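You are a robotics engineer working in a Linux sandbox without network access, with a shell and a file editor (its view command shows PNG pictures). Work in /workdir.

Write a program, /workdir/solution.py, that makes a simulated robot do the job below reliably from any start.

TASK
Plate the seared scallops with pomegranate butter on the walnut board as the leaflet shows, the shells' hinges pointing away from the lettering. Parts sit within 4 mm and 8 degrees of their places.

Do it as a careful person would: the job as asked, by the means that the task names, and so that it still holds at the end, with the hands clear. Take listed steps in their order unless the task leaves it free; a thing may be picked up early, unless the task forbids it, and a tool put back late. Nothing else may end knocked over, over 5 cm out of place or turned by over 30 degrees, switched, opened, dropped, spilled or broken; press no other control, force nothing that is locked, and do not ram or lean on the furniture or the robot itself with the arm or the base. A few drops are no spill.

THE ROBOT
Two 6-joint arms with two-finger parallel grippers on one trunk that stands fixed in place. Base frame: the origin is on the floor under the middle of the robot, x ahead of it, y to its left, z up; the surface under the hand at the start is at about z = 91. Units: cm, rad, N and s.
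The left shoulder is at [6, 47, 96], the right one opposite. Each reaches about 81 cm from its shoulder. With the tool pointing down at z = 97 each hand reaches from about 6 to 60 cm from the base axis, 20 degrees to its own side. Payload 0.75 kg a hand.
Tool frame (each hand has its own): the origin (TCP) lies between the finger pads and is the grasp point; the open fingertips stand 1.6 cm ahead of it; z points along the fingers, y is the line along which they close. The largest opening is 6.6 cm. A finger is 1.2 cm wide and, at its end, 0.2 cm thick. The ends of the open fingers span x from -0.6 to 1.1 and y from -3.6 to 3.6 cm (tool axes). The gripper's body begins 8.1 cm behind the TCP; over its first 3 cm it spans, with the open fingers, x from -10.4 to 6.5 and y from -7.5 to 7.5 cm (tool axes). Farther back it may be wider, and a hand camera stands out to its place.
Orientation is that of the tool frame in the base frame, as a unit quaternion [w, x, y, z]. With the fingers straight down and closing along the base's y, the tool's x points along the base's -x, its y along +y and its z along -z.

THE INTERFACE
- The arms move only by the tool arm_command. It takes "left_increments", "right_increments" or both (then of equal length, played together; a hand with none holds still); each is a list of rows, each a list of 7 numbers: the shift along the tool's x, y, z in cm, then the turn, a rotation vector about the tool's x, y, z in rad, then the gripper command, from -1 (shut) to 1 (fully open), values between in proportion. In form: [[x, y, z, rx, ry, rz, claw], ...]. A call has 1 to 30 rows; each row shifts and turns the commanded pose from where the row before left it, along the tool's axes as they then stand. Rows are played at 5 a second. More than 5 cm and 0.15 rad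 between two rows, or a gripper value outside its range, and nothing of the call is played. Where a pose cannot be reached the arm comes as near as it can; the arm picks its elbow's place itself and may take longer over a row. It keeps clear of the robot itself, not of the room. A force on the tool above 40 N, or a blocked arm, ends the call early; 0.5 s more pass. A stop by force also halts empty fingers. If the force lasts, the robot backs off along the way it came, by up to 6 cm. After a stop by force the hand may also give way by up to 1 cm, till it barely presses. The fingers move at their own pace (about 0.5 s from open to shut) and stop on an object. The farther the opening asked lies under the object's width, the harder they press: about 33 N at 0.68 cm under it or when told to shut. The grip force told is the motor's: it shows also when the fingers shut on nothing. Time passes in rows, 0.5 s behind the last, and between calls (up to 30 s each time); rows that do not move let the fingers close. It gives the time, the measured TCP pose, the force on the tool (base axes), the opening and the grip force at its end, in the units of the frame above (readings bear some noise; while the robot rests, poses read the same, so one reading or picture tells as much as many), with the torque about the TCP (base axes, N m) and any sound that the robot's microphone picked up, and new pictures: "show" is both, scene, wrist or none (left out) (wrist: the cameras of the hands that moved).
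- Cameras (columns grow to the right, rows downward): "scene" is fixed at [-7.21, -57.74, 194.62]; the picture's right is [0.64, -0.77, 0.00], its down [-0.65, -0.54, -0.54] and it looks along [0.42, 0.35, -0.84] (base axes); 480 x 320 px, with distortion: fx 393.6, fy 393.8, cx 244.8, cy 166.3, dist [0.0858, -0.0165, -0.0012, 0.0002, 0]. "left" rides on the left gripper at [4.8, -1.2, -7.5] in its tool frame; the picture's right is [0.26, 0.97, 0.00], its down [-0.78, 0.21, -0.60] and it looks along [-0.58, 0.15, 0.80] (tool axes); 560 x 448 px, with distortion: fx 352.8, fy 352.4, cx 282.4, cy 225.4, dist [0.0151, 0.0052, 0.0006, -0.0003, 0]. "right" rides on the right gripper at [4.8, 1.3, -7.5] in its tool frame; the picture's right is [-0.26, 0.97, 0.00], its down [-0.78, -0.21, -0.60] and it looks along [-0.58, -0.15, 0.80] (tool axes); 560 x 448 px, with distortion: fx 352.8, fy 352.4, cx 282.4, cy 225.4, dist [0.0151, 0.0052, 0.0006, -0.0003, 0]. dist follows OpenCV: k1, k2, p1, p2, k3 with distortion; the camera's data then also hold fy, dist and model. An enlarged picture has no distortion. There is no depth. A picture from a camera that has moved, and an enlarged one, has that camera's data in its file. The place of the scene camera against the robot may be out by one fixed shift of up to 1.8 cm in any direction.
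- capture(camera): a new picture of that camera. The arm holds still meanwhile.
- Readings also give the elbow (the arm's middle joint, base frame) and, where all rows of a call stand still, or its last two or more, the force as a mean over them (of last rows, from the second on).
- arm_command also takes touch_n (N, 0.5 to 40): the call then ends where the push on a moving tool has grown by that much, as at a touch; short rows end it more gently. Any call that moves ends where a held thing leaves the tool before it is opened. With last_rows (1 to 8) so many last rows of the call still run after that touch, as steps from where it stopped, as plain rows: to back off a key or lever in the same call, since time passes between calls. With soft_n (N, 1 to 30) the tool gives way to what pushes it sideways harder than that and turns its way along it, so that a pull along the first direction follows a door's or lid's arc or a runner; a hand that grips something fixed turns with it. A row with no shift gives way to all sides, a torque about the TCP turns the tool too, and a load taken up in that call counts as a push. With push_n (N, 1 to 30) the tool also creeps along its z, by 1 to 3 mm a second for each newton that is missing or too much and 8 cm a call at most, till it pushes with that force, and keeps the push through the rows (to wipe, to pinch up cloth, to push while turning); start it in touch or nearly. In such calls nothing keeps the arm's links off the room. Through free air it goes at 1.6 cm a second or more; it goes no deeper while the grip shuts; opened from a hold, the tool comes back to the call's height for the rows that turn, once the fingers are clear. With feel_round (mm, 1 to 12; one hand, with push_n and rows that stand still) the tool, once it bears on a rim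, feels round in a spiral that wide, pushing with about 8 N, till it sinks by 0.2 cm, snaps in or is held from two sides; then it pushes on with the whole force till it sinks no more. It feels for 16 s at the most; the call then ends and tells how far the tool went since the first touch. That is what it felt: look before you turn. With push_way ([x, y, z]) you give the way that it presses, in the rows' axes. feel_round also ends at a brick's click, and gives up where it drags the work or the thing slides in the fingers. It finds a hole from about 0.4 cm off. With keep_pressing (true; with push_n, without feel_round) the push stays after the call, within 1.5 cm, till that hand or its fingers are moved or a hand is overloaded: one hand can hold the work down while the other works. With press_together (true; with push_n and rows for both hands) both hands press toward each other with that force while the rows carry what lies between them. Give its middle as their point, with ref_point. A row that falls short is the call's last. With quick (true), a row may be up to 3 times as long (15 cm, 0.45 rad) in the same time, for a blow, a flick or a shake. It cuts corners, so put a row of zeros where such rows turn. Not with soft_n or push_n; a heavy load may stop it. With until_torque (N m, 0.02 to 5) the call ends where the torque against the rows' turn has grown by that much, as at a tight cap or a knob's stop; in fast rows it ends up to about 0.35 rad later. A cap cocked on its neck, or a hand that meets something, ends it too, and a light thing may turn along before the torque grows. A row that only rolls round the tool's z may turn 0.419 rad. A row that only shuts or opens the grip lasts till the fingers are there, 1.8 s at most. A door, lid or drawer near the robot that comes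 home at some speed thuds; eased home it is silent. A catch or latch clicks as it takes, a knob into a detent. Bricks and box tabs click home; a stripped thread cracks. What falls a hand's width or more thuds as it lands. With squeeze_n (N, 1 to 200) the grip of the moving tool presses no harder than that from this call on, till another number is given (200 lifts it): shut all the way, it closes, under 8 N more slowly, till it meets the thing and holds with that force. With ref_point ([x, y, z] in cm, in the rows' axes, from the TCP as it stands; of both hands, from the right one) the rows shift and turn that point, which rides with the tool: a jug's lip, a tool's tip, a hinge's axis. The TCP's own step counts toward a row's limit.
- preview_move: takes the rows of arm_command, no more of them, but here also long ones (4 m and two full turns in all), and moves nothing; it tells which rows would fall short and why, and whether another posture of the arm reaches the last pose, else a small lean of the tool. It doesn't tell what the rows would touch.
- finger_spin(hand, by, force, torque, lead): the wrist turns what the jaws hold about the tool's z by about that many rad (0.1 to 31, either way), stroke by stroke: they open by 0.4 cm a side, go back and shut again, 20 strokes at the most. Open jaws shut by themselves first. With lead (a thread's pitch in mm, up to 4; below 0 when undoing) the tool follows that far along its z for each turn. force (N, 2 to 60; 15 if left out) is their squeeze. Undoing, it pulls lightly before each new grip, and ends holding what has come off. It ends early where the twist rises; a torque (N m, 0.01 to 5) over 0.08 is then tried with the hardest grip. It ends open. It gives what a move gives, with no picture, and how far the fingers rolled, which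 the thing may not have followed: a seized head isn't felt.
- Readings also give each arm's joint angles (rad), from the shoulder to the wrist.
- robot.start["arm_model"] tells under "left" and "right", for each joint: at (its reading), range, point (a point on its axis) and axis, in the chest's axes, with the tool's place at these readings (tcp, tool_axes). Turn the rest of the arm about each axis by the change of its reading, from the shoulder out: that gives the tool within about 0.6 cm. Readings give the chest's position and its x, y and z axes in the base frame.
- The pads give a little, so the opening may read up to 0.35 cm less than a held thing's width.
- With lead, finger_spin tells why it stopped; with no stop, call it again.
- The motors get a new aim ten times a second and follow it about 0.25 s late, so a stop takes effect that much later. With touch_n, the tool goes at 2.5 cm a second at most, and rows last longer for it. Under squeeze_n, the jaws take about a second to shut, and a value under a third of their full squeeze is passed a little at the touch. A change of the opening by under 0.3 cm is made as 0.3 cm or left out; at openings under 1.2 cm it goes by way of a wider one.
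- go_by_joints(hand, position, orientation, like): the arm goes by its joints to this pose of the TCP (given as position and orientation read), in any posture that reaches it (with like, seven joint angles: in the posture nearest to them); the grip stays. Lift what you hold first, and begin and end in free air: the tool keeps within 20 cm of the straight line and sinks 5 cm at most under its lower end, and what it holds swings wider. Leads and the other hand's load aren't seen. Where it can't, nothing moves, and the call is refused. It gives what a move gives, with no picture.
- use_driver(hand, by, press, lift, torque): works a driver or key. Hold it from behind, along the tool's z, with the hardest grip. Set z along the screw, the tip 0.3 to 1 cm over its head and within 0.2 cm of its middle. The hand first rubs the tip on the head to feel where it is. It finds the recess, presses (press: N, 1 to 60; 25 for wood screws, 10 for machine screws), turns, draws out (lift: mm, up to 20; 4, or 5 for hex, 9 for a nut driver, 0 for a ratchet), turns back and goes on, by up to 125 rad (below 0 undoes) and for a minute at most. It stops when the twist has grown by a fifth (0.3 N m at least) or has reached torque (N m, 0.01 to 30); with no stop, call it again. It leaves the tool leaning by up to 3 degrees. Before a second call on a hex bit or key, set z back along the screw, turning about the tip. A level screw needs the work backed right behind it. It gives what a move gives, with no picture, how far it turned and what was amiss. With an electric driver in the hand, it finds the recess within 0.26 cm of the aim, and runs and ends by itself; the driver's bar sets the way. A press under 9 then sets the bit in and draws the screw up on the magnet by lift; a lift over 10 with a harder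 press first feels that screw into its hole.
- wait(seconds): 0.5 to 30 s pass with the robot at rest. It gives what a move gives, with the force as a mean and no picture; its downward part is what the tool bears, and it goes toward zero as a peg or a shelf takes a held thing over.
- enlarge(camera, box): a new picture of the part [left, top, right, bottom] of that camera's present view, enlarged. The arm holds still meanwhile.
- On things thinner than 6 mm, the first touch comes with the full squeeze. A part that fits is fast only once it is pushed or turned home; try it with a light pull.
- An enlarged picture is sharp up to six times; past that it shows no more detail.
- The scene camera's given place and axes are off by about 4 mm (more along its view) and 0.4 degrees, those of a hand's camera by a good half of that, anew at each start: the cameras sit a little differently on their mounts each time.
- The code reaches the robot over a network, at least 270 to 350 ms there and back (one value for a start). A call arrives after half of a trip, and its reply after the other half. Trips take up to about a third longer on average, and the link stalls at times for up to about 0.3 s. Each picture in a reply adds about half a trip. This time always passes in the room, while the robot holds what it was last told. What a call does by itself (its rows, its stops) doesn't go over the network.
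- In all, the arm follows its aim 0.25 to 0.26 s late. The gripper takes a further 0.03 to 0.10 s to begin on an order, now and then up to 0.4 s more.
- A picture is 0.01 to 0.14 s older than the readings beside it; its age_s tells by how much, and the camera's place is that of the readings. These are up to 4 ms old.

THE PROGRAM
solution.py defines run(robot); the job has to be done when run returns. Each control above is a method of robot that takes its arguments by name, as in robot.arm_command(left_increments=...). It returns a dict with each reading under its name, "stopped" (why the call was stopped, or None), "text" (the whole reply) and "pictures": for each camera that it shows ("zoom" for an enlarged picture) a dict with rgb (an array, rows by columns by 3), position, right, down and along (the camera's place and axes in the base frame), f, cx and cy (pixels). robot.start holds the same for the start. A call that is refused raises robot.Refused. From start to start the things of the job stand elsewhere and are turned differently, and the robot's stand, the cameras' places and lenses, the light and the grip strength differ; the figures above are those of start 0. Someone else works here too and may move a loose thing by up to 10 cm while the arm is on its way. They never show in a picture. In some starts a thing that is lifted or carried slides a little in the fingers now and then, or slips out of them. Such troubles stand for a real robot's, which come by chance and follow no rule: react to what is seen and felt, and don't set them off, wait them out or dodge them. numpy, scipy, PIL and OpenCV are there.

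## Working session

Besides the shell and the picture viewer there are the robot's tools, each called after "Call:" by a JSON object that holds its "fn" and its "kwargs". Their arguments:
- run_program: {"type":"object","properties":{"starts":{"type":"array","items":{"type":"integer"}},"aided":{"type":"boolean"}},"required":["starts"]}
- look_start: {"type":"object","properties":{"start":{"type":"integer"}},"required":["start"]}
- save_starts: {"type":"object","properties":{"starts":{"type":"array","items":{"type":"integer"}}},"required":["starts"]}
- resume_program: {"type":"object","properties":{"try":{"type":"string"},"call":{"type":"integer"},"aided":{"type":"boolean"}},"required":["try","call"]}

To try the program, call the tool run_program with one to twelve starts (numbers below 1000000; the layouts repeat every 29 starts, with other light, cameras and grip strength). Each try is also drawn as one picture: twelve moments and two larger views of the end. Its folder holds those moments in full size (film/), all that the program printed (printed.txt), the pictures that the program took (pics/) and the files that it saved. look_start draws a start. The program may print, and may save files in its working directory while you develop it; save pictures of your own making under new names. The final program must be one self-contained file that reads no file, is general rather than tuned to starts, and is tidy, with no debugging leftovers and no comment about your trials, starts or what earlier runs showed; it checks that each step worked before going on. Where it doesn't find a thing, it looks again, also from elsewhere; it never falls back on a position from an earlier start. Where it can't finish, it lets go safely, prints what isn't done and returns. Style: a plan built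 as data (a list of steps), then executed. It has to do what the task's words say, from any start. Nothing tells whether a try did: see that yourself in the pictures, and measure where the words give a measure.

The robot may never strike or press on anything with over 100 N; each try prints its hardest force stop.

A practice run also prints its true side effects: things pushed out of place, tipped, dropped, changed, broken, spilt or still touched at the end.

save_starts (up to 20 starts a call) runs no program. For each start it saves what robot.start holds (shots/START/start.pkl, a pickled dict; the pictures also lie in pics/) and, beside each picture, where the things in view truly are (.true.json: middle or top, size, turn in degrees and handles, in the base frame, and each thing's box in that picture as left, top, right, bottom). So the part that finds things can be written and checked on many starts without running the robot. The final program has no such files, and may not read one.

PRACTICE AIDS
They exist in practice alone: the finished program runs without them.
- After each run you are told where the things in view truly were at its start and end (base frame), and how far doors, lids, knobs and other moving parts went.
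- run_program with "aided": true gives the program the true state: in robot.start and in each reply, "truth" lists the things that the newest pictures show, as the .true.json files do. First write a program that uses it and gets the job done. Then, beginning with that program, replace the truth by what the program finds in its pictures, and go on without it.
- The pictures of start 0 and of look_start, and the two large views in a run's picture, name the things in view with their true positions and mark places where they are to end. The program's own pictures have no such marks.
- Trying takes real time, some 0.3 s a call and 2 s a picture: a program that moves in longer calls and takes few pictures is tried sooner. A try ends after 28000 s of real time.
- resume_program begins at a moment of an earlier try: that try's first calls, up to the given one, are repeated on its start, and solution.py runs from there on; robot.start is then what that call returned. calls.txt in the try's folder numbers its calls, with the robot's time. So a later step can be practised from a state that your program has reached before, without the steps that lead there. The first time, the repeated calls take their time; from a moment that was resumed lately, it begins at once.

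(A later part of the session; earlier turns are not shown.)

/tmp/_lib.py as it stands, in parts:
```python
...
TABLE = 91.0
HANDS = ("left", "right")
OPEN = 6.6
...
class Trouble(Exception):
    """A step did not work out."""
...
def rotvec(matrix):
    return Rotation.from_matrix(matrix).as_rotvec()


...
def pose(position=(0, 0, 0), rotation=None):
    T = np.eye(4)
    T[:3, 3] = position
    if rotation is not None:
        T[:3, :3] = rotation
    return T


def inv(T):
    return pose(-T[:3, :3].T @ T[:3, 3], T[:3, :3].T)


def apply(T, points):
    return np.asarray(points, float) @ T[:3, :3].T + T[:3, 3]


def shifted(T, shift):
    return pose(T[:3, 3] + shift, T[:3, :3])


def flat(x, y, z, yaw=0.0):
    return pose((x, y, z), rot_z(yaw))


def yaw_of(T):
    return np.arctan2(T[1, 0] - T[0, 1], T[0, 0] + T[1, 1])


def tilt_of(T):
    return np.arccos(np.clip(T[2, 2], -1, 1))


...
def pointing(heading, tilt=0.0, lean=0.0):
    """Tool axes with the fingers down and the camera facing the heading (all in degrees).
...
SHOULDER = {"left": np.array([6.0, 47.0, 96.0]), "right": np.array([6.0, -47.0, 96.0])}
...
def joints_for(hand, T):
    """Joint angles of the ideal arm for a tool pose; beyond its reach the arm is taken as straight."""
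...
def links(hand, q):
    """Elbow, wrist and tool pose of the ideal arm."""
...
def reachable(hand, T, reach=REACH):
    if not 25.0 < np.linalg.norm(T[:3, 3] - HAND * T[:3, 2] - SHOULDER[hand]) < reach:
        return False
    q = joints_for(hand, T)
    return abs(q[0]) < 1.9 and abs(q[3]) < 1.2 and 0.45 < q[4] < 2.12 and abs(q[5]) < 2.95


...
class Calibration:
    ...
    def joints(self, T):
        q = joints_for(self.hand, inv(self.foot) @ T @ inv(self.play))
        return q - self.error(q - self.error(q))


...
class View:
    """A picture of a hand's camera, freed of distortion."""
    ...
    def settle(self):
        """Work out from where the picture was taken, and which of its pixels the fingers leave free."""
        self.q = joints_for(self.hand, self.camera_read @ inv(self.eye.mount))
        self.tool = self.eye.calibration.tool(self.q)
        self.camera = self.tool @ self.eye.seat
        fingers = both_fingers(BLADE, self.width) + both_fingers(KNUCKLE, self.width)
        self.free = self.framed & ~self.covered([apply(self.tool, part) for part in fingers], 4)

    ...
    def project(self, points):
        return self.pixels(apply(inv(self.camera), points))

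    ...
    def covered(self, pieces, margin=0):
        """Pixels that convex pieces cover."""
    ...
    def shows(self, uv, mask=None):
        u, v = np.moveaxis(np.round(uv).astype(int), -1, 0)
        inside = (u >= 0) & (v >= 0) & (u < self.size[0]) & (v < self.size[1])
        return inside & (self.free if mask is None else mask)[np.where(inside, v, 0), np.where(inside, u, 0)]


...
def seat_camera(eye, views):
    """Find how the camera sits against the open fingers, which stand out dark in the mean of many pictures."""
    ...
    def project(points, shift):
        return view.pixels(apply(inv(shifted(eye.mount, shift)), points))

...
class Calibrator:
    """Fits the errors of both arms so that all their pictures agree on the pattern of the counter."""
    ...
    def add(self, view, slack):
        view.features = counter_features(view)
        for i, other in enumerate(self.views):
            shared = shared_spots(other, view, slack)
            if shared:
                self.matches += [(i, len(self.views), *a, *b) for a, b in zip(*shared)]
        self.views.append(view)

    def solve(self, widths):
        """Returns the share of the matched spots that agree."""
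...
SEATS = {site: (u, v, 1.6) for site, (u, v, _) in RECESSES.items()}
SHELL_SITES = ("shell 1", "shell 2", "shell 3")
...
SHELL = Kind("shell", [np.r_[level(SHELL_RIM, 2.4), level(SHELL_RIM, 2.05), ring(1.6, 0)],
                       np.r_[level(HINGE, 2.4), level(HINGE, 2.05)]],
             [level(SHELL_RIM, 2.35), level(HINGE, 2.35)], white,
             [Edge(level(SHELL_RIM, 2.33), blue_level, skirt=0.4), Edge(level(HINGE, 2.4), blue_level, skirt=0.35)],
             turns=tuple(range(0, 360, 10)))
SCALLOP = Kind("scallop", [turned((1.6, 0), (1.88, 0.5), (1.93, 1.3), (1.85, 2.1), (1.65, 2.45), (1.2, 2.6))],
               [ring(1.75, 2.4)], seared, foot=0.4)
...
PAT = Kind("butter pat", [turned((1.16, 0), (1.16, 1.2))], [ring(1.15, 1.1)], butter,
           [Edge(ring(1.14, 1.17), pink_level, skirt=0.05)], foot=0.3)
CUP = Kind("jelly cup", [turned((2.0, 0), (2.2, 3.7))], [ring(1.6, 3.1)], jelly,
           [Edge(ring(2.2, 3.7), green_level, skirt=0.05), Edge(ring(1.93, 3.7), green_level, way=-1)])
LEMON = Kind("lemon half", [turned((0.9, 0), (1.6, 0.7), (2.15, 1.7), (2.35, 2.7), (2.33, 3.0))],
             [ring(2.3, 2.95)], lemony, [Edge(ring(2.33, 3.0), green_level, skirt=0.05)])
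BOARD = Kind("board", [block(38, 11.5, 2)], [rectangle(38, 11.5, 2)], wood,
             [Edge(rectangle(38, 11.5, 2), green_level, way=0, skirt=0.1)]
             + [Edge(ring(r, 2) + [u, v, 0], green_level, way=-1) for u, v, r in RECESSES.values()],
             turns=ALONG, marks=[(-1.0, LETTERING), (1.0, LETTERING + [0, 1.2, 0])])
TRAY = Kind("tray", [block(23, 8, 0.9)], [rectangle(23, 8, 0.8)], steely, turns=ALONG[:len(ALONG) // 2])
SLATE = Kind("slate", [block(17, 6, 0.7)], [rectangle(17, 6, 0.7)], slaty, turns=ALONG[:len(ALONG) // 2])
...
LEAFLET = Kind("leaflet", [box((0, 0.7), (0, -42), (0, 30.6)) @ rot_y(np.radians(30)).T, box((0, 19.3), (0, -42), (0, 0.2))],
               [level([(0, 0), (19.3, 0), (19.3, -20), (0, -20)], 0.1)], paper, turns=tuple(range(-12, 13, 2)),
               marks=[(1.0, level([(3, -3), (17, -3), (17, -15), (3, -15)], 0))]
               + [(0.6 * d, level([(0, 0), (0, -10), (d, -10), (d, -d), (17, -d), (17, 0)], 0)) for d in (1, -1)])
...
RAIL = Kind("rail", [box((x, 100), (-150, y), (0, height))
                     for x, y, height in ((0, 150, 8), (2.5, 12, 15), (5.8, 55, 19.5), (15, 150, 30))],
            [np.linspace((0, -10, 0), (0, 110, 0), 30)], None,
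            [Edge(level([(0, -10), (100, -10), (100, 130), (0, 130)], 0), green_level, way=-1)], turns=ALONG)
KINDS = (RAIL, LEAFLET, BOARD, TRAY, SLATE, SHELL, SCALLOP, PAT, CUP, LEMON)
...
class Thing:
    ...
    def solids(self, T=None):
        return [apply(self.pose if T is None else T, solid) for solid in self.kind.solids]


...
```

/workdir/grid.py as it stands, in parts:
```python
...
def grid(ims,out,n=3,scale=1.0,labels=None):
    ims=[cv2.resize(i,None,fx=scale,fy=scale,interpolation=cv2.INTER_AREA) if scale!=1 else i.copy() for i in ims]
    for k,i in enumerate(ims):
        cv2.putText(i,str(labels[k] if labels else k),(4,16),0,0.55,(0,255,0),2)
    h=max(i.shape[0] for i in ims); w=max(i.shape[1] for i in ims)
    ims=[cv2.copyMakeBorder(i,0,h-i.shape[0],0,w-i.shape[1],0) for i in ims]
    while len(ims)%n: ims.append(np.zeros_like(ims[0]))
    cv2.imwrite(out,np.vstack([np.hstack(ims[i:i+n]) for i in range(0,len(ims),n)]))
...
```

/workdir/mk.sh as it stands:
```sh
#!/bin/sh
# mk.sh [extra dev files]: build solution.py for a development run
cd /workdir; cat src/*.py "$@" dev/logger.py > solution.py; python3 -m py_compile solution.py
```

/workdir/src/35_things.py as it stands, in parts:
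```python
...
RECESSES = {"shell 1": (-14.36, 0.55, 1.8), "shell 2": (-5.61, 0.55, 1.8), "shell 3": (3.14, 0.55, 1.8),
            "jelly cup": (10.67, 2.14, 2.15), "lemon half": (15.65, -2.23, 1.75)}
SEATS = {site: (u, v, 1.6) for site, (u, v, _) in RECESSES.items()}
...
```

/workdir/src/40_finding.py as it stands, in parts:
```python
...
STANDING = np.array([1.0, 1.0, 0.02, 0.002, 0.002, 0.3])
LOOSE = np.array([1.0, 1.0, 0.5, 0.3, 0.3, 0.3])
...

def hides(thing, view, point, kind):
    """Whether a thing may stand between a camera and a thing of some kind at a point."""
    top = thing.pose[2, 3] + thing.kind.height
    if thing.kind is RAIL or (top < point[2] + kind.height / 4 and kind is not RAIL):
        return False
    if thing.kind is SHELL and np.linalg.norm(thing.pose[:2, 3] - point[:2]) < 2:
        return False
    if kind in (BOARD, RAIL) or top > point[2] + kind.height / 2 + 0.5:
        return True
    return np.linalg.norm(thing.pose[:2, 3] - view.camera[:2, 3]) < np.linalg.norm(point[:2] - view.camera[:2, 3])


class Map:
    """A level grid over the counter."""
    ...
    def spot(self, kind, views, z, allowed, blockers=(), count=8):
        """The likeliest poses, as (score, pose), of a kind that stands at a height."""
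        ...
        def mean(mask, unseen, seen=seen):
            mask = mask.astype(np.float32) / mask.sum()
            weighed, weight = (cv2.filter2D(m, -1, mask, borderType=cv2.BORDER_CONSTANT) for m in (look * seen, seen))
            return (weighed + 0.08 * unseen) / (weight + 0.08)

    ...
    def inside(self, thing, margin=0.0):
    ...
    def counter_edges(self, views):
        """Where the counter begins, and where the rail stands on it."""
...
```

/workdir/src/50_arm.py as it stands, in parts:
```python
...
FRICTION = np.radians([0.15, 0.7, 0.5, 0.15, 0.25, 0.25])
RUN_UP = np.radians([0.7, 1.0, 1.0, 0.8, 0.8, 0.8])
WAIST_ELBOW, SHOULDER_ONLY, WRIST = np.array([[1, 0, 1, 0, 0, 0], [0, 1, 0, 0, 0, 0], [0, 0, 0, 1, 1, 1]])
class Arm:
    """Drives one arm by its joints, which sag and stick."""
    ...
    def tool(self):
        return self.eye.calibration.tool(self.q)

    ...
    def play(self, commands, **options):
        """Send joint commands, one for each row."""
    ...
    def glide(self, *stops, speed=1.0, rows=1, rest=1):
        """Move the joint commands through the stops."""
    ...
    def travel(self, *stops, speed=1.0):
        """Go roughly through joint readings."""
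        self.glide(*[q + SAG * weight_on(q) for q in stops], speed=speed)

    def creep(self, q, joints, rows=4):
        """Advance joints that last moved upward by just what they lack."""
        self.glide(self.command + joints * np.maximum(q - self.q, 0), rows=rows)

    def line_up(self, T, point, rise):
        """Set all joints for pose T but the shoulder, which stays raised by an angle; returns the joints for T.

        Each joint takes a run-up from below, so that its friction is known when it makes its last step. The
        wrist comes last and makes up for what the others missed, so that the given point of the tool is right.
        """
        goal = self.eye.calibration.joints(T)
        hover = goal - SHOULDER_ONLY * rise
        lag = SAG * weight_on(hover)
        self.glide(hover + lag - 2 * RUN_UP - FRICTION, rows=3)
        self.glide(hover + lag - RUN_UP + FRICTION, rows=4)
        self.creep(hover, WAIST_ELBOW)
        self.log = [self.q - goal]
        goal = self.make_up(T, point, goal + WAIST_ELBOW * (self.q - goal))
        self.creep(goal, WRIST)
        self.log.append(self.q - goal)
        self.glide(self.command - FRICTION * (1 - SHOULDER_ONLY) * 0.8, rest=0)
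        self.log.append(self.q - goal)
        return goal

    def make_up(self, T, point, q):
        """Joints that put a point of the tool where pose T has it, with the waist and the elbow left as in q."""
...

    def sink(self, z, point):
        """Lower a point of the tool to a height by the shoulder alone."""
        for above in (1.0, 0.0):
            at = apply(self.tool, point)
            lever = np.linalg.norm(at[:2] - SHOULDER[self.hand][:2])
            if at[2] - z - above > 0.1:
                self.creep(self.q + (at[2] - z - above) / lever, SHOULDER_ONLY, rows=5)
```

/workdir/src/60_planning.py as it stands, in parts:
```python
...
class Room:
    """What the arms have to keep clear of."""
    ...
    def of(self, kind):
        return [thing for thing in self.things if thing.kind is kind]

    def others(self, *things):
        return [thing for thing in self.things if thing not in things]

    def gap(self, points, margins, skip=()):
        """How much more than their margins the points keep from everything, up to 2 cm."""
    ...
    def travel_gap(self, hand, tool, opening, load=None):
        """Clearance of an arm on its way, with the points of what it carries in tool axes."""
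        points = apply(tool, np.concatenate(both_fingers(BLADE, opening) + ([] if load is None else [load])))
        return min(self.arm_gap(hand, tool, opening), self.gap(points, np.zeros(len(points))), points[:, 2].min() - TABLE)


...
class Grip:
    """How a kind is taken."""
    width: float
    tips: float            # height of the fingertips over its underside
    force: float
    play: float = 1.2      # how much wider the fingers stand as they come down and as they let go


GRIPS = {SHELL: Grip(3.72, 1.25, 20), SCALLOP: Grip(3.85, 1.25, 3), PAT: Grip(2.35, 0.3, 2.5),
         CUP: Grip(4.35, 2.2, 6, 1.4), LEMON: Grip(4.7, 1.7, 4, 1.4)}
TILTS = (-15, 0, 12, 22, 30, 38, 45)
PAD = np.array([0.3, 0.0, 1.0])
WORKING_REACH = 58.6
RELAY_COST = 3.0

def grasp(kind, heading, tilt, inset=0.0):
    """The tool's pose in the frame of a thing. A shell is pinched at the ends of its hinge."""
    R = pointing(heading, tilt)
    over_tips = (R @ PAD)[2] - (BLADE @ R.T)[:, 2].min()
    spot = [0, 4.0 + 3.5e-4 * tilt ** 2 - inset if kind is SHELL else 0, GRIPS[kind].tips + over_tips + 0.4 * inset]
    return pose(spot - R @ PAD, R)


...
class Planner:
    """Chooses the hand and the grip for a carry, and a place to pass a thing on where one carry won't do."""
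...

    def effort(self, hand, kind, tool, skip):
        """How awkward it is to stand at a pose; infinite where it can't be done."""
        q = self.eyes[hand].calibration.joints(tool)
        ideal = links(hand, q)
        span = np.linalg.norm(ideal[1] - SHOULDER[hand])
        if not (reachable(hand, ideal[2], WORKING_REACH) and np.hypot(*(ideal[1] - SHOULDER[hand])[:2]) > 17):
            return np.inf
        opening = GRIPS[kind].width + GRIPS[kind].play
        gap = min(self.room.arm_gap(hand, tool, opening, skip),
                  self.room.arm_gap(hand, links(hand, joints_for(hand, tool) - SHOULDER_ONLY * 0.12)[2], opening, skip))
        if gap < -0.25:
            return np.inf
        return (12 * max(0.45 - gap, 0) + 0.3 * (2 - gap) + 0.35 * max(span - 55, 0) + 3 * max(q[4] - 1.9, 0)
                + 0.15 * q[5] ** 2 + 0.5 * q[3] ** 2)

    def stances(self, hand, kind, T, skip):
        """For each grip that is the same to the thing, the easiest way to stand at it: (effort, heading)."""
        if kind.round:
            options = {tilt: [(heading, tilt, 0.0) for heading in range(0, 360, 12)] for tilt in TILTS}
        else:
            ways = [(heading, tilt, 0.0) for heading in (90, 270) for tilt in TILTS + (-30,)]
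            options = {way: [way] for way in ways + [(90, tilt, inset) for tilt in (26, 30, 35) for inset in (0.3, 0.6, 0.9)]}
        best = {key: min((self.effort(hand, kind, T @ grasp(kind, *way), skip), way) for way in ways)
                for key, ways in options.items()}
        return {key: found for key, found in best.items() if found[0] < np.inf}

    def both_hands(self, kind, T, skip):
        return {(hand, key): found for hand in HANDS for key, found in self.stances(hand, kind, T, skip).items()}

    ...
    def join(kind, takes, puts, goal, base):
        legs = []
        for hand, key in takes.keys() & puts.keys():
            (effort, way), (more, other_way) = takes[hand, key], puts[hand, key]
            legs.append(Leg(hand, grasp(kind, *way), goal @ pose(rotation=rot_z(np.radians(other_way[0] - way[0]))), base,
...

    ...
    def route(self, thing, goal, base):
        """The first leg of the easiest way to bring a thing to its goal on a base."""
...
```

```bash
cd /workdir && python3 - <<'E'
s=open('src/50_arm.py').read()
s=s.replace("        self.log = [self.q - goal]\n","").replace("        self.log.append(self.q - goal)\n","")
s=s.replace("""        goal = self.make_up(T, point, goal + WAIST_ELBOW * (self.q - goal))
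        self.creep(goal, WRIST)
""","""        self.creep(self.make_up(T, point, goal + WAIST_ELBOW * (self.q - goal)), WRIST)
""").replace("rest=0)\n        return goal\n","rest=0)\n").replace("raised by an angle; returns the joints for T.","raised by an angle.")
a=s.index("    def sink(")
s=s[:a]+'''    def landing(self, z, point):
        """The joints at which the shoulder alone has brought a point of the tool to a height."""
        q = self.q
        for _ in range(3):
            at = apply(self.eye.calibration.tool(q), point)
            q = q + SHOULDER_ONLY * (at[2] - z) / lever(self.hand, at)
        return q

    def sink(self, z, point):
        if apply(self.tool, point)[2] > z + 0.05:
            self.creep(self.landing(z, point), SHOULDER_ONLY, rows=5)

    def lift(self, height):
        angle = height / lever(self.hand, self.tool[:3, 3])
        self.glide(self.command - SHOULDER_ONLY * (angle + 2 * FRICTION), rows=6, speed=0.5)

    def slide(self, shift):
        """Shift the tool in a straight line, in short steps that each make up for the last."""
        start = self.tool
        path = [self.eye.calibration.joints(shifted(start, shift * k))
                for k in np.linspace(0, 1, int(np.linalg.norm(shift) / 0.7) + 2)[1:]]
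        way = np.sign(path[-1] - self.q)
        self.glide(self.command + FRICTION * np.where(SHOULDER_ONLY, 0.8 * (way - 1), 0.6 * way))
        for q in path:
            self.glide(self.command + (q - self.q), rows=2, rest=0)

    def set_fingers(self, opening, force):
        self.opening = opening
        self.play([self.command] * 3, squeeze_n=force)

    def look(self):
        return View(self.eye, {**self.reply, "pictures": self.robot.capture(camera=self.hand)["pictures"]})


def lever(hand, point):
    return np.linalg.norm(point[:2] - SHOULDER[hand][:2])
'''
open('src/50_arm.py','w').write(s)

s=open('src/60_planning.py').read()
s=s.replace("TILTS = (-15, 0, 12, 22, 30, 38, 45)","TILTS = (-30, -15, 0, 12, 22, 30, 38, 45)").replace("for tilt in TILTS + (-30,)]","for tilt in TILTS]").replace("range(0, 360, 12)","range(0, 360, 9)")
s=s.replace("for tilt in (26, 30, 35) for inset in (0.3, 0.6, 0.9)","for tilt in (22, 30) for inset in (0.3,)")
s+='''
    def drag(self, shell):
        """A hand, a pose with its fingertips in the bowl, and a shift that draws a hemmed-in shell into the open."""
        room, rim = self.room, apply(shell.pose, np.concatenate(SHELL.solids))
        options = []
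        for angle, length in itertools.product(np.radians(np.arange(0, 360, 20)), (2, 3, 4, 5.5)):
            way = np.array([np.cos(angle), np.sin(angle), 0])
            gaps = [room.gap(rim + way * d, np.zeros(len(rim)), (shell,)) for d in np.linspace(0, length, 5)]
            end = shifted(shell.pose, way * length)
            if min(gaps) > min(gaps[0], 0.6) - 0.1 and gaps[-1] > 0.6 and end[0, 3] > room.near + 5:
                takes = self.both_hands(SHELL, end, (shell,))
                options += [(np.mean(sorted([e for e, _ in takes.values()] + [6] * 5)[:5]) + 0.1 * length, length, tuple(way))]
        for _, length, way in sorted(options):
            shift = np.array(way) * (length + BOWL_FLOOR[0])
            stances = []
            for hand, heading, tilt in itertools.product(HANDS, range(0, 360, 20), (0, 12, 22, 30)):
                R = pointing(heading, tilt)
                T = pose(apply(shell.pose, [0, 0, BOWL_FLOOR[1] + 0.5]) - R @ TIP, R)
                effort = sum(self.effort(hand, shifted(T, k * shift), NARROW, (shell,)) for k in (0, 1))
                stances.append((effort + (tilt / 28) ** 2, hand, heading, tilt, T))
            effort, hand, _, _, T = min(stances, key=lambda stance: stance[0])
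            if effort < np.inf:
                return hand, T, shift
        raise Trouble("a shell is hemmed in")
'''
s=s.replace("def effort(self, hand, kind, tool, skip):","def effort(self, hand, tool, opening, skip):").replace("        opening = GRIPS[kind].width + GRIPS[kind].play\n","").replace("self.effort(hand, kind, T @ grasp(kind, *way), skip)","self.effort(hand, T @ grasp(kind, *way), GRIPS[kind].opening, skip)")
s=s.replace('''as they let go
''','''as they let go

    @property
    def opening(self):
        return self.width + self.play
''').replace("WORKING_REACH = 58.6\n","TIP = np.array([0.36, 0.0, 1.6])\nNARROW = 1.3\nBOWL_FLOOR = (1.4, 0.4)    # how far the fingertips can move in a shell, and how high its floor lies\nWORKING_REACH = 58.6\n")
open('src/60_planning.py','w').write(s)
E
cat > src/70_cook.py <<'E'


# ---------------------------------------------------------------- the job

@dataclass
class Step:
    """Bring a thing of some kind to a site of the board, onto the thing that is there."""
    kind: Kind
    site: str
    onto: Kind


PLAN = ([Step(SHELL, site, BOARD) for site in SHELL_SITES]
        + [Step(SCALLOP, site, SHELL) for site in SHELL_SITES]
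        + [Step(PAT, site, SCALLOP) for site in SHELL_SITES]
        + [Step(CUP, "jelly cup", BOARD), Step(LEMON, "lemon half", BOARD)])

# Poses as x, y, z, heading, tilt. They differ much in the wrist's angles, which the calibration needs.
SURVEY = {"left": [(30, 2, 110, -75, 22), (37, 7, 109, -45, 14), (28, 14, 112, -15, 0), (40, 22, 109, -15, 0),
                   (27, 30, 112, 5, -8), (40, 36, 110, 40, -10), (26, 44, 112, -10, -10), (39, 48, 110, -70, -12),
                   (27, 58, 112, 10, -10), (40, 62, 110, -20, -14), (34, 56, 110, 80, 5), (42, 50, 110, 0, -20)],
          "right": [(20, -32, 114, 5, -5), (23, -20, 113, -15, -5), (24, -22, 112, 80, 0), (26, -8, 112, 10, 0),
                    (30, -6, 109, -70, 0), (34, -9, 109, -35, 0), (30, 2, 109, 55, 18), (36, -5, 109, 20, 12),
                    (22, -3, 110, -5, 0), (28, -10, 111, -100, -5)]}
PARK = {"left": (24, 52, 115, 10, 0), "right": (16, -38, 116, 30, 0)}
LIKELY = {LEAFLET: 0.8, BOARD: 0.3, TRAY: 0.3, SLATE: 0.3, SHELL: 0.45, SCALLOP: 0.35, PAT: 0.38, CUP: 0.35, LEMON: 0.33}
SEAT_ON = {SHELL: 0.4, SCALLOP: 2.6}
SETTLED = np.array([0.4, 0.4, 0.1, 0.01, 0.01, 0.1])
IN_HAND = np.array([0.3, 0.3, 0.15, 0.04, 0.04, 0.04])
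TOLERANCE, TOLERANCE_TURN = 0.3, np.radians(6)


class Lost(Trouble):
    """A thing is not where it was."""

    def __init__(self, thing):
        super().__init__(f"the {thing.kind.name} is not where it was")
        self.thing = thing


def joints_at(hand, x, y, z, heading, tilt):
    return joints_for(hand, pose((x, y, z), pointing(heading, tilt)))


class Cook:
    def __init__(self, robot):
        self.arms = {hand: Arm(robot, hand) for hand in HANDS}
        self.eyes = {hand: arm.eye for hand, arm in self.arms.items()}
        self.room = Room()
        self.planner = Planner(self.room, self.eyes)
        self.calibrator = Calibrator(self.eyes)
        self.out = None

    # ------------------------------------------------------------ looking

    def tour(self):
        """Pictures of the whole counter, taken from well above it."""
        views = []
        self.arms["right"].travel(joints_at("right", *PARK["right"]))
        for hand, arm in self.arms.items():
            for stop in SURVEY[hand]:
                arm.travel(joints_at(hand, *stop))
                views.append(arm.look())
            if hand == "right":
                arm.travel(joints_at(hand, *SURVEY[hand][3]))
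            arm.travel(joints_at(hand, *PARK[hand]))
        return views

    def get_ready(self):
        views = self.tour()
        for hand, eye in self.eyes.items():
            seat_camera(eye, [view for view in views if view.hand == hand])
        for view in views:
            view.settle()
            self.calibrator.add(view, 4.0)
        if self.calibrator.solve([30, 15, 8, 4, 2, 1, 0.5, 0.5, 0.5]) < 0.6:
            raise Trouble("the arms could not be calibrated")
        room, chart = self.room, Map()
        room.near, far = chart.counter_edges(views)
        allowed = (chart.grid[..., 0] > room.near) & (chart.grid[..., 0] < far)
        for kind in KINDS[1:]:
            count = max(1, sum(step.kind is kind for step in PLAN))
            found = chart.spot(kind, views, TABLE + kind.foot, allowed, room.of(LEAFLET), count)
            room.things += [Thing(kind, T) for score, T in found if score > LIKELY[kind]]
            if kind in (LEAFLET, BOARD) and not room.of(kind):
                raise Trouble(f"the {kind.name} was not found")
            if kind is LEAFLET:
                allowed &= ~chart.inside(room.things[0])
        rail = Thing(RAIL, flat(far, room.things[0].pose[1, 3], TABLE))
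        rail.pose = measure(RAIL, rail.pose, views, [1, 1e-3, 1e-3, 1e-5, 1e-5, 0.02], room.things, (1, 0.5, 0.25, 0.15)).pose
        for thing in room.things:
            if thing.kind.edges:
                thing.pose = measure(thing.kind, thing.pose, views, LOOSE if thing.kind is PAT else STANDING, room.others(thing)).pose
        room.things.append(rail)

    def confirm(self, thing, view, spread=SETTLED):
        """The pose of a thing as a close view shows it."""
        fit = measure(thing.kind, thing.pose, [view], spread, self.room.others(thing), (0.45, 0.25, 0.15, 0.1))
        if fit.share < 0.3 or likeness(thing.kind, fit.pose, view, self.room.others(thing)) < 0.3:
            raise Lost(thing)
        return fit.pose

    def vantage(self, arm, point, distance, taken=()):
        """Joints from which a hand sees a point well, and otherwise than from those already taken."""
        options = []
        for heading, tilt, more in itertools.product(range(0, 360, 20), (-25, -12, 0, 12, 25, 38), (0, 3, 6)):
            R = pointing(heading, tilt)
            T = pose(point - R @ [0, 0, distance + more], R)
            q = arm.eye.calibration.joints(T)
            if reachable(arm.hand, links(arm.hand, q)[2]) and reachable(arm.hand, T):
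                eye = apply(T, arm.eye.seat[:3, 3])
                alike = sum(max(0, 1 - np.linalg.norm(eye - view.camera[:3, 3]) / 9) for view in taken)
                options.append((0.3 * np.linalg.norm(q - arm.q) + ((tilt + 12) / 45) ** 2 + 0.08 * more + 3 * alike, q, T))
        for _, q, T in sorted(options, key=lambda option: option[0]):
            if self.room.travel_gap(arm.hand, T, OPEN) > 1.5:
                return q
        return None

    def look_at(self, point, distance, count):
        """Pictures of a point from several sides."""
        for hand in sorted(HANDS, key=lambda hand: lever(hand, point) - 10 * (hand == self.out)):
            views = []
            for _ in range(count):
                q = self.vantage(self.arms[hand], point, distance, views)
                if q is None:
                    break
                arm = self.use(hand)
                arm.opening = OPEN
                self.move(arm, q)
                views.append(arm.look())
            if views:
                return views
        return []

    def pick_out(self, thing, views):
        """Where the views show a thing of this one's kind that is none of the others."""
        room, kind, chart = self.room, thing.kind, Map()
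        allowed = (chart.grid[..., 0] > room.near) & (chart.grid[..., 0] < room.of(RAIL)[0].pose[0, 3])
        for other in room.of(LEAFLET) + [other for other in room.of(kind) if other is not thing]:
            allowed &= ~chart.inside(other)
        heights = {TABLE + kind.foot} | {TABLE + BOARD.height, thing.pose[2, 3]}
        found = [place for z in heights for place in chart.spot(kind, views, z, allowed, room.of(LEAFLET), 1)]
        score, T = max(found, key=lambda place: place[0], default=(0, None))
        return T if score > LIKELY[kind] else None

    def find_again(self, thing):
        """Look round its last place for a thing, then over the whole counter; measure it where it shows."""
        found = self.pick_out(thing, self.look_at(thing.pose[:3, 3], 15, 3))
        if found is None:
            self.use(None)
            found = self.pick_out(thing, self.tour())
        if found is None:
            self.room.things.remove(thing)
            raise Trouble(f"a {thing.kind.name} is nowhere to be seen")
        thing.pose = found
        views = self.look_at(apply(found, [0, 0, thing.kind.height / 2]), 8, 3)
        thing.pose = self.pick_out(thing, views) if self.pick_out(thing, views) is not None else found
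        thing.pose = measure(thing.kind, thing.pose, views, LOOSE, self.room.others(thing), (0.9, 0.6, 0.3, 0.15, 0.1)).pose

    # ------------------------------------------------------------ moving

    def use(self, hand):
        """Park the arm that is out, unless it is the one wanted."""
        if self.out not in (None, hand):
            self.move(self.arms[self.out], joints_at(self.out, *PARK[self.out]))
        self.out = hand
        return self.arms.get(hand)

    def clearance(self, arm, q, load=None):
        return self.room.travel_gap(arm.hand, arm.eye.calibration.tool(q), max(arm.width, arm.opening), load)

    def move(self, arm, goal, load=None):
        """Travel by the first of several ways that is clear."""
        start, home = arm.q, joints_at(arm.hand, *PARK[arm.hand])
        ends = [start - SHOULDER_ONLY * 0.05, goal - SHOULDER_ONLY * 0.05]
        ways = [[goal]] + [[start - SHOULDER_ONLY * a, goal - SHOULDER_ONLY * b, goal]
                           for a, b in ((0.06, 0.06), (0.12, 0.12), (0.2, 0.2), (0.3, 0.3))]
        for rise, pull in itertools.product((0.05, 0.15, 0.3), (0.4, 1.0)):
            ends = [q - SHOULDER_ONLY * rise for q in (start, goal)]
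            drawn = [q + pull * (home - q) * [0, 1, 1, 1, 1, 0] for q in ends]
            ways.append([ends[0], *drawn, ends[1], goal])
        wanted = min(1.6, self.clearance(arm, start, load) - 0.1, self.clearance(arm, goal, load) - 0.1)
        best = (-np.inf, None)
        for way in ways:
            path = np.concatenate([np.linspace(a, b, int(np.abs(b - a).max() / 0.025) + 2) for a, b in zip([start] + way, way)])
            fade = np.minimum(*[np.abs(path - end)[:, :5].max(1) for end in (start, goal)]) / 0.12
            spare = min(self.clearance(arm, q, load) - wanted - (1.6 - wanted) * min(k, 1) for q, k in zip(path, fade))
            best = max(best, (spare, way), key=lambda option: option[0])
            if spare >= 0:
                break
        arm.travel(*best[1])

    def come_down(self, arm, target, point, pause, aim=None, load=None):
        """Bring a point of the tool to where a target pose has it. A little above, aim(view) may mend the target."""
        for tries_left in (3, 2, 1, 0):
            goal = arm.eye.calibration.joints(target)
            reach = lever(arm.hand, target[:3, 3])
            for height in np.arange(pause + 1.5, 14, 1.0):
                hover = goal - SHOULDER_ONLY * height / reach
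                if min(self.clearance(arm, q, load) for q in (hover, hover - 2 * RUN_UP, hover - 2 * WAIST_ELBOW * RUN_UP)) > 0.8:
                    break
            self.move(arm, hover, load)
            arm.line_up(target, point, height / reach)
            arm.sink(apply(target, point)[2] + pause, point)
            if aim:
                target, point = aim(arm.look())
            wanted = apply(target, point)
            landing = arm.eye.calibration.tool(arm.landing(wanted[2], point))
            miss = np.linalg.norm(apply(landing, point) - wanted)
            twist = np.linalg.norm(rotvec(landing[:3, :3].T @ target[:3, :3]))
            if miss < 0.25 - 0.04 * tries_left and twist < np.radians(5 - 0.5 * tries_left):
                break
            if not tries_left:
                raise Trouble(f"the {arm.hand} hand does not settle on its aim")
            arm.lift(height - pause)
        if pause > 1.2:
            arm.sink(wanted[2] + 0.8, point)
        arm.sink(wanted[2], point)

    def back_off(self, arm, load=None):
        """Rise by the shoulder until the hand is clear of everything."""
        reach = lever(arm.hand, arm.tool[:3, 3])
        for height in np.arange(3.5, 12, 1.0):
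            if self.clearance(arm, arm.q - SHOULDER_ONLY * height / reach, load) > 1.5:
                break
        arm.lift(height)

    # ------------------------------------------------------------ handling

    def draw_out(self, shell):
        hand, T, shift = self.planner.drag(shell)
        arm, held = self.use(hand), inv(shell.pose) @ T
        arm.set_fingers(NARROW, 20)

        def aim(view):
            shell.pose = self.confirm(shell, view)
            return shell.pose @ held, TIP

        self.come_down(arm, T, TIP, 2.5, aim)
        arm.slide(shift)
        shell.pose = shifted(shell.pose, shift * (1 - BOWL_FLOOR[0] / np.linalg.norm(shift)))
        self.back_off(arm)
        self.find_again(shell)

    def in_hand(self, thing, view, held):
        """The tool's pose in the frame of the thing that it holds."""
        fit = measure(thing.kind, view.tool @ inv(held), [view], IN_HAND, (), (0.45, 0.25, 0.15, 0.1))
        if fit.share < 0.3 or likeness(thing.kind, fit.pose, view) < 0.3:
            raise Lost(thing)
        return inv(fit.pose) @ view.tool

    def take(self, thing, leg):
        arm, grip = self.use(leg.hand), GRIPS[thing.kind]
        arm.set_fingers(grip.opening, 20)

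        def aim(view):
            thing.pose = self.confirm(thing, view)
            return thing.pose @ leg.held, PAD

        self.come_down(arm, thing.pose @ leg.held, PAD, thing.kind.height - grip.tips + 0.7, aim)
        held = inv(thing.pose) @ arm.tool
        arm.set_fingers(0, grip.force)
        if abs(arm.width - grip.width) > 0.7:
            raise Trouble(f"the fingers did not close on the {thing.kind.name}")
        return held

    def put(self, thing, leg, held):
        arm, kind, grip = self.arms[leg.hand], thing.kind, GRIPS[thing.kind]
        corners = np.concatenate(kind.solids)[::2]
        self.back_off(arm, apply(inv(held), corners))
        held = self.in_hand(thing, arm.look(), held)

        def aim(view):
            nonlocal held
            held = self.in_hand(thing, view, held)
            goal = leg.goal
            if leg.base and leg.base.kind.edges:
                thing.pose = view.tool @ inv(held)
                self.room.things.append(thing)
                try:
                    goal = self.confirm(leg.base, view) @ inv(leg.base.pose) @ goal
                finally:
                    self.room.things.remove(thing)
            return flat(*goal[:3, 3], yaw_of(goal)) @ held, inv(held)[:3, 3]

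        self.come_down(arm, leg.goal @ held, inv(held)[:3, 3], 1.1, aim, apply(inv(held), corners))
        thing.pose = arm.tool @ inv(held)
        arm.set_fingers(grip.opening, grip.force)

    def carry(self, thing, leg):
        held = self.take(thing, leg)
        self.room.things.remove(thing)
        try:
            self.put(thing, leg, held)
        finally:
            self.room.things.append(thing)
        self.back_off(self.arms[leg.hand])

    # ------------------------------------------------------------ the steps

    def placed(self, kind, site):
        return next((thing for thing in self.room.of(kind) if kind is BOARD or thing.role == site), None)

    def goal(self, step):
        board, base = self.room.of(BOARD)[0], self.placed(step.onto, step.site)
        seat = apply(board.pose, SEATS[step.site])
        if base is not board:
            seat = np.r_[(seat[:2] + base.pose[:2, 3]) / 2, base.pose[2, 3] + SEAT_ON[base.kind]]
        return flat(*seat, yaw_of(board.pose))

    def choose(self, step):
        """The loose thing that suits this step best, with an eye on the like steps to come."""
        loose = [thing for thing in self.room.of(step.kind) if thing.role is None]
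        if not loose:
            raise Trouble(f"no {step.kind.name} was found")
        steps = [s for s in PLAN[PLAN.index(step):] if s.kind is step.kind and self.placed(s.onto, s.site)][:len(loose)]
        takes = [self.planner.takes(thing) for thing in loose]
        costs = []
        for s in steps:
            goal, base = self.goal(s), self.placed(s.onto, s.site)
            puts = self.planner.both_hands(s.kind, goal, (base,) if base.kind is SHELL else ())
            legs = [self.planner.join(s.kind, ways, puts, goal, base) for ways in takes]
            costs.append([min(leg.cost, 9) if leg else 9 for leg in legs])
        order = min(itertools.permutations(range(len(loose)), len(steps)), key=lambda o: sum(c[i] for c, i in zip(costs, o)))
        return loose[order[0]]

    def inspect(self, thing, step):
        """Measure a thing and what it lies on; whether it sits in its place."""
        base = self.placed(step.onto, step.site)
        views = self.look_at(apply(thing.pose, [0, 0, thing.kind.height / 2]), 8, 2)
        fit = measure(thing.kind, thing.pose, views, LOOSE * 0.5, self.room.others(thing))
        if fit.share < 0.3:
            raise Lost(thing)
        thing.pose = fit.pose
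        off = inv(self.goal(step)) @ thing.pose
        turn = max(tilt_of(off), 0 if thing.kind.round else abs(yaw_of(off)))
        note("inspect", thing.kind.name, off[:3, 3] * 10, np.degrees([tilt_of(off), yaw_of(off)]))
        return np.linalg.norm(off[:3, 3]) < TOLERANCE and turn < TOLERANCE_TURN

    def do(self, step):
        base = self.placed(step.onto, step.site)
        if base is None:
            raise Trouble(f"there is no {step.onto.name} to put it on")
        thing = self.choose(step)
        for _ in range(8):
            try:
                if thing.kind is SHELL and thing.pose[2, 3] < TABLE + 0.8 and min([e for e, _ in self.planner.takes(thing).values()] + [9]) > 2:
                    self.draw_out(thing)
                    continue
                leg = self.planner.route(thing, self.goal(step), base)
                self.carry(thing, leg)
                if leg.last and (self.inspect(thing, step) or True):
                    thing.role = step.site
                    return
            except Lost as lost:
                note("lost", lost)
                self.back_off(self.arms[self.out])
                self.find_again(lost.thing)
        raise Trouble("too many tries")


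def run(robot):
    cook = Cook(robot)
    cook.get_ready()
    for step in PLAN:
        note("STEP", step.kind.name, step.site)
        cook.do(step)
    cook.use(None)
E
python3 - <<'E'
s=open('/workdir/src/40_finding.py').read()
s=s.replace('''def hides(''','''def likeness(kind, T, view, others=()):
    """How much of the face of a kind at a pose has its colour, as far as it is in sight."""
    middle = apply(T, [0, 0, kind.height / 2])
    face = view.covered([apply(T, polygon) for polygon in kind.face]) & view.free
    face &= ~view.covered([solid for thing in others if hides(thing, view, middle, kind) for solid in thing.solids()], 3)
    return kind.colour(view)[face].mean() if face.sum() > 200 else np.nan


def hides(''')
open('/workdir/src/40_finding.py','w').write(s)
E
cat > dev/trace.py <<'E'


# ---- development tracing (not part of the final program)
np.set_printoptions(precision=2, suppress=True, linewidth=200)
import os as _os
_os.makedirs('fits', exist_ok=True)
def note(*a): print('[%d]' % DEV.n, *[np.round(x, 1) if isinstance(x, np.ndarray) else x for x in a], flush=True)
_measure = measure; _nfit = [0]; _FITS = []
def measure(kind, guess, views, *a, **k):
    import sys
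    f = _measure(kind, guess, views, *a, **k); _nfit[0] += 1; who = sys._getframe(1).f_code.co_name
    d = (apply(f.pose, [0, 0, 0]) - guess[:3, 3]) * 10; r = np.degrees(rotvec(f.pose[:3, :3] @ guess[:3, :3].T))
    lk = likeness(kind, f.pose, views[0], a[1] if len(a) > 1 else ()) if 0 < len(views) < 5 else -1
    print('    fit%d %s %s at %s d %s r %s tilt %.1f share %.2f n %d like %.2f doubt %s' % (_nfit[0], who, kind.name, f.pose[:3, 3], d.round(1), r.round(1), np.degrees(tilt_of(f.pose)), f.share, f.count, lk, (f.doubt[:3] * 10).round(1)))
    if len(views) < 5:
        i = 0; tr = {id(t[0]): t for t in getattr(f, 'traces', [])}
        for j, v in enumerate(views):
            im = v.rgb[..., ::-1].copy()
            if id(v) in tr:
                _, p, fo, _, w = tr[id(v)]
                for a_, b_, g in zip(v.project(apply(f.pose, p)), fo, f.close[i:i + len(p)]):
                    cv2.circle(im, tuple(b_.round().astype(int)), 1, (0, 255, 0) if g else (0, 0, 255), -1); cv2.circle(im, tuple(a_.round().astype(int)), 0, (255, 0, 0))
                i += len(p)
            cv2.imwrite('fits/%03d_%d_%s.jpg' % (_nfit[0], j, who), im)
    return f
def _traced(cls, name, before=None, after=None):
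    f = getattr(cls, name)
    def g(s, *a, **k):
        if before: before(s, *a, **k)
        r = f(s, *a, **k)
        if after: after(s, r, *a, **k)
        return r
    setattr(cls, name, g)
def _desc(hand, T): return 'at %s span %d h %d t %d' % (T[:3, 3].round(1), np.linalg.norm(T[:3, 3] - 20 * T[:3, 2] - SHOULDER[hand]), np.degrees(np.arctan2(-T[1, 0], -T[0, 0])), np.degrees(np.arcsin(-T[2, 0])))
_traced(Cook, 'carry', lambda s, t, l: note('carry', t.kind.name, l.hand, 'cost %.1f' % l.cost, 'last' if l.last else 'RELAY', _desc(l.hand, t.pose @ l.held), '->', _desc(l.hand, l.goal @ l.held)))
_traced(Cook, 'draw_out', lambda s, t: note('draw out', t.pose[:3, 3]))
_traced(Cook, 'find_again', lambda s, t: note('find again', t.kind.name), lambda s, r, t: note('found', t.pose[:3, 3]))
_traced(Arm, 'set_fingers', None, lambda s, r, o, f: note('fingers', round(o, 2), '->', s.width, s.reply[s.hand + '_grasp_force']) if o == 0 else None)
_traced(Arm, 'sink', None, lambda s, r, z, p: note('  sink err z mm', round((apply(s.tool, p)[2] - z) * 10, 1), 'at', apply(s.tool, p).round(2).tolist()))
E
./mk.sh dev/trace.py
```

```text
(no output)
```

Call:
{"fn": "run_program", "kwargs": {"starts": [8], "aided": true}}

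```text
start 8: the program crashed; ended at 178 s after 63 calls; force stops 0; side effects: none; picture: runs/012_start8/film.png
truly, at the start (base frame, cm): walnut serving board middle [43.3, 14.3, 92.0], turned -90.0 degrees; shell dish middle [43.7, 40.2, 92.2], turned -60.0 degrees; seared king scallop middle [28.5, 29.0, 92.7], turned -90.0 degrees; pomegranate butter pat middle [34.1, -0.3, 92.1], turned -15.0 degrees; shell dish middle [30.2, 42.9, 92.2], turned -71.0 degrees; seared king scallop middle [28.6, 21.8, 92.7], turned -20.0 degrees; pomegranate butter pat middle [37.4, -15.2, 91.6], turned -171.0 degrees; shell dish middle [42.4, 59.4, 92.2], turned -54.0 degrees; seared king scallop middle [28.6, 14.6, 92.7], turned 50.0 degrees; pomegranate butter pat middle [24.8, -1.0, 91.6], turned 134.0 degrees; pomegranate jelly cup middle [46.6, -13.5, 92.8], turned 44.0 degrees; lemon half middle [29.3, -17.4, 92.5], turned -65.0 degrees; butter slate middle [30.5, -4.3, 91.3], turned -90.0 degrees; steel resting tray middle [28.6, 21.8, 91.4], turned -90.0 degrees; measuring jug middle [62.5, -21.0, 98.2], turned 20.0 degrees; leaflet middle [38.2, -44.3, 104.3], turned -93.0 degrees
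truly, at the end (base frame, cm): walnut serving board middle [43.3, 14.3, 92.0], turned -90.0 degrees; shell dish middle [45.6, 41.1, 92.2], turned -67.0 degrees; seared king scallop middle [28.5, 29.0, 92.7], turned -90.0 degrees; pomegranate butter pat middle [34.1, -0.3, 92.1], turned -15.0 degrees; shell dish middle [30.2, 42.9, 92.2], turned -71.0 degrees; pomegranate butter pat middle [37.4, -15.2, 91.6], turned -171.0 degrees; shell dish middle [42.4, 59.4, 92.2], turned -54.0 degrees; seared king scallop middle [28.6, 14.6, 92.7], turned 50.0 degrees; pomegranate butter pat middle [24.8, -1.0, 91.6], turned 134.0 degrees; pomegranate jelly cup middle [46.6, -13.5, 92.8], turned 44.0 degrees; lemon half middle [29.3, -17.4, 92.5], turned -65.0 degrees; pepper mill middle [73.9, 42.8, 97.9], turned -90.0 degrees; salt mill middle [74.1, 36.2, 97.9], turned -90.0 degrees; leaflet middle [38.2, -44.3, 104.3], turned -93.0 degrees; steel resting tray middle [28.6, 21.8, 91.4], turned -90.0 degrees; pepper mill head middle [73.9, 42.8, 107.5], turned to -0.0 degrees (shut 0.0, open 360.0)
truly, parts that move: salt mill head turns from 0 (shut) to 360 (open) degrees: 0 at the start, 0 to 0 on the way, 0 at the end; pepper mill head turns from 0 (shut) to 360 (open) degrees: -0 at the start, -0 to -0 on the way, -0 at the end
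tion.py", line 1566, in g
    r = f(s, *a, **k)
  File "solution.py", line 1462, in carry
    self.put(thing, leg, held)
    ~~~~~~~~^^^^^^^^^^^^^^^^^^
  File "solution.py", line 1438, in put
    self.back_off(arm, apply(inv(held), corners))
    ~~~~~~~~~~~~~^^^^^^^^^^^^^^^^^^^^^^^^^^^^^^^^
  File "solution.py", line 1394, in back_off
    arm.lift(height)
    ~~~~~~~~^^^^^^^^
  File "solution.py", line 931, in lift
    self.glide(self.command - SHOULDER_ONLY * (angle + 2 * FRICTION), rows=6, speed=0.5)
    ~~~~~~~~~~^^^^^^^^^^^^^^^^^^^^^^^^^^^^^^^^^^^^^^^^^^^^^^^^^^^^^^^^^^^^^^^^^^^^^^^^^^
  File "solution.py", line 882, in glide
    self.play(commands + [last] * rest)
    ~~~~~~~~~^^^^^^^^^^^^^^^^^^^^^^^^^^
  File "solution.py", line 870, in play
    raise Trouble(f"the {self.hand} arm was stopped: {self.reply['stopped']}")
<run_path>.Trouble: the left arm was stopped: stopped in row 7 (left hand): the held thing left the tool; the commanded pose is now the measured one
real s 75 calls 63
Traceback (most recent call last):
  File "solution.py", line 1602, in run
    try: _run(lg)
         ~~~~^^^^
  File "solution.py", line 1535, in run
    cook.do(step)
    ~~~~~~~^^^^^^
  File "solution.py", line 1519, in do
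    self.carry(thing, leg)
    ~~~~~~~~~~^^^^^^^^^^^^
  File "solution.py", line 1566, in g
    r = f(s, *a, **k)
  File "solution.py", line 1462, in carry
    self.put(thing, leg, held)
    ~~~~~~~~^^^^^^^^^^^^^^^^^^
  File "solution.py", line 1438, in put
    self.back_off(arm, apply(inv(held), corners))
    ~~~~~~~~~~~~~^^^^^^^^^^^^^^^^^^^^^^^^^^^^^^^^
  File "solution.py", line 1394, in back_off
    arm.lift(height)
    ~~~~~~~~^^^^^^^^
  File "solution.py", line 931, in lift
    self.glide(self.command - SHOULDER_ONLY * (angle + 2 * FRICTION), rows=6, speed=0.5)
    ~~~~~~~~~~^^^^^^^^^^^^^^^^^^^^^^^^^^^^^^^^^^^^^^^^^^^^^^^^^^^^^^^^^^^^^^^^^^^^^^^^^^
  File "solution.py", line 882, in glide
    self.play(commands + [last] * rest)
    ~~~~~~~~~^^^^^^^^^^^^^^^^^^^^^^^^^^
  File "solution.py", line 870, in play
    raise Trouble(f"the {self.hand} arm was stopped: {self.reply['stopped']}")
<run_path>.Trouble: the left arm was stopped: stopped in row 7 (left hand): the held thing left the tool; the commanded pose is now the measured one
```

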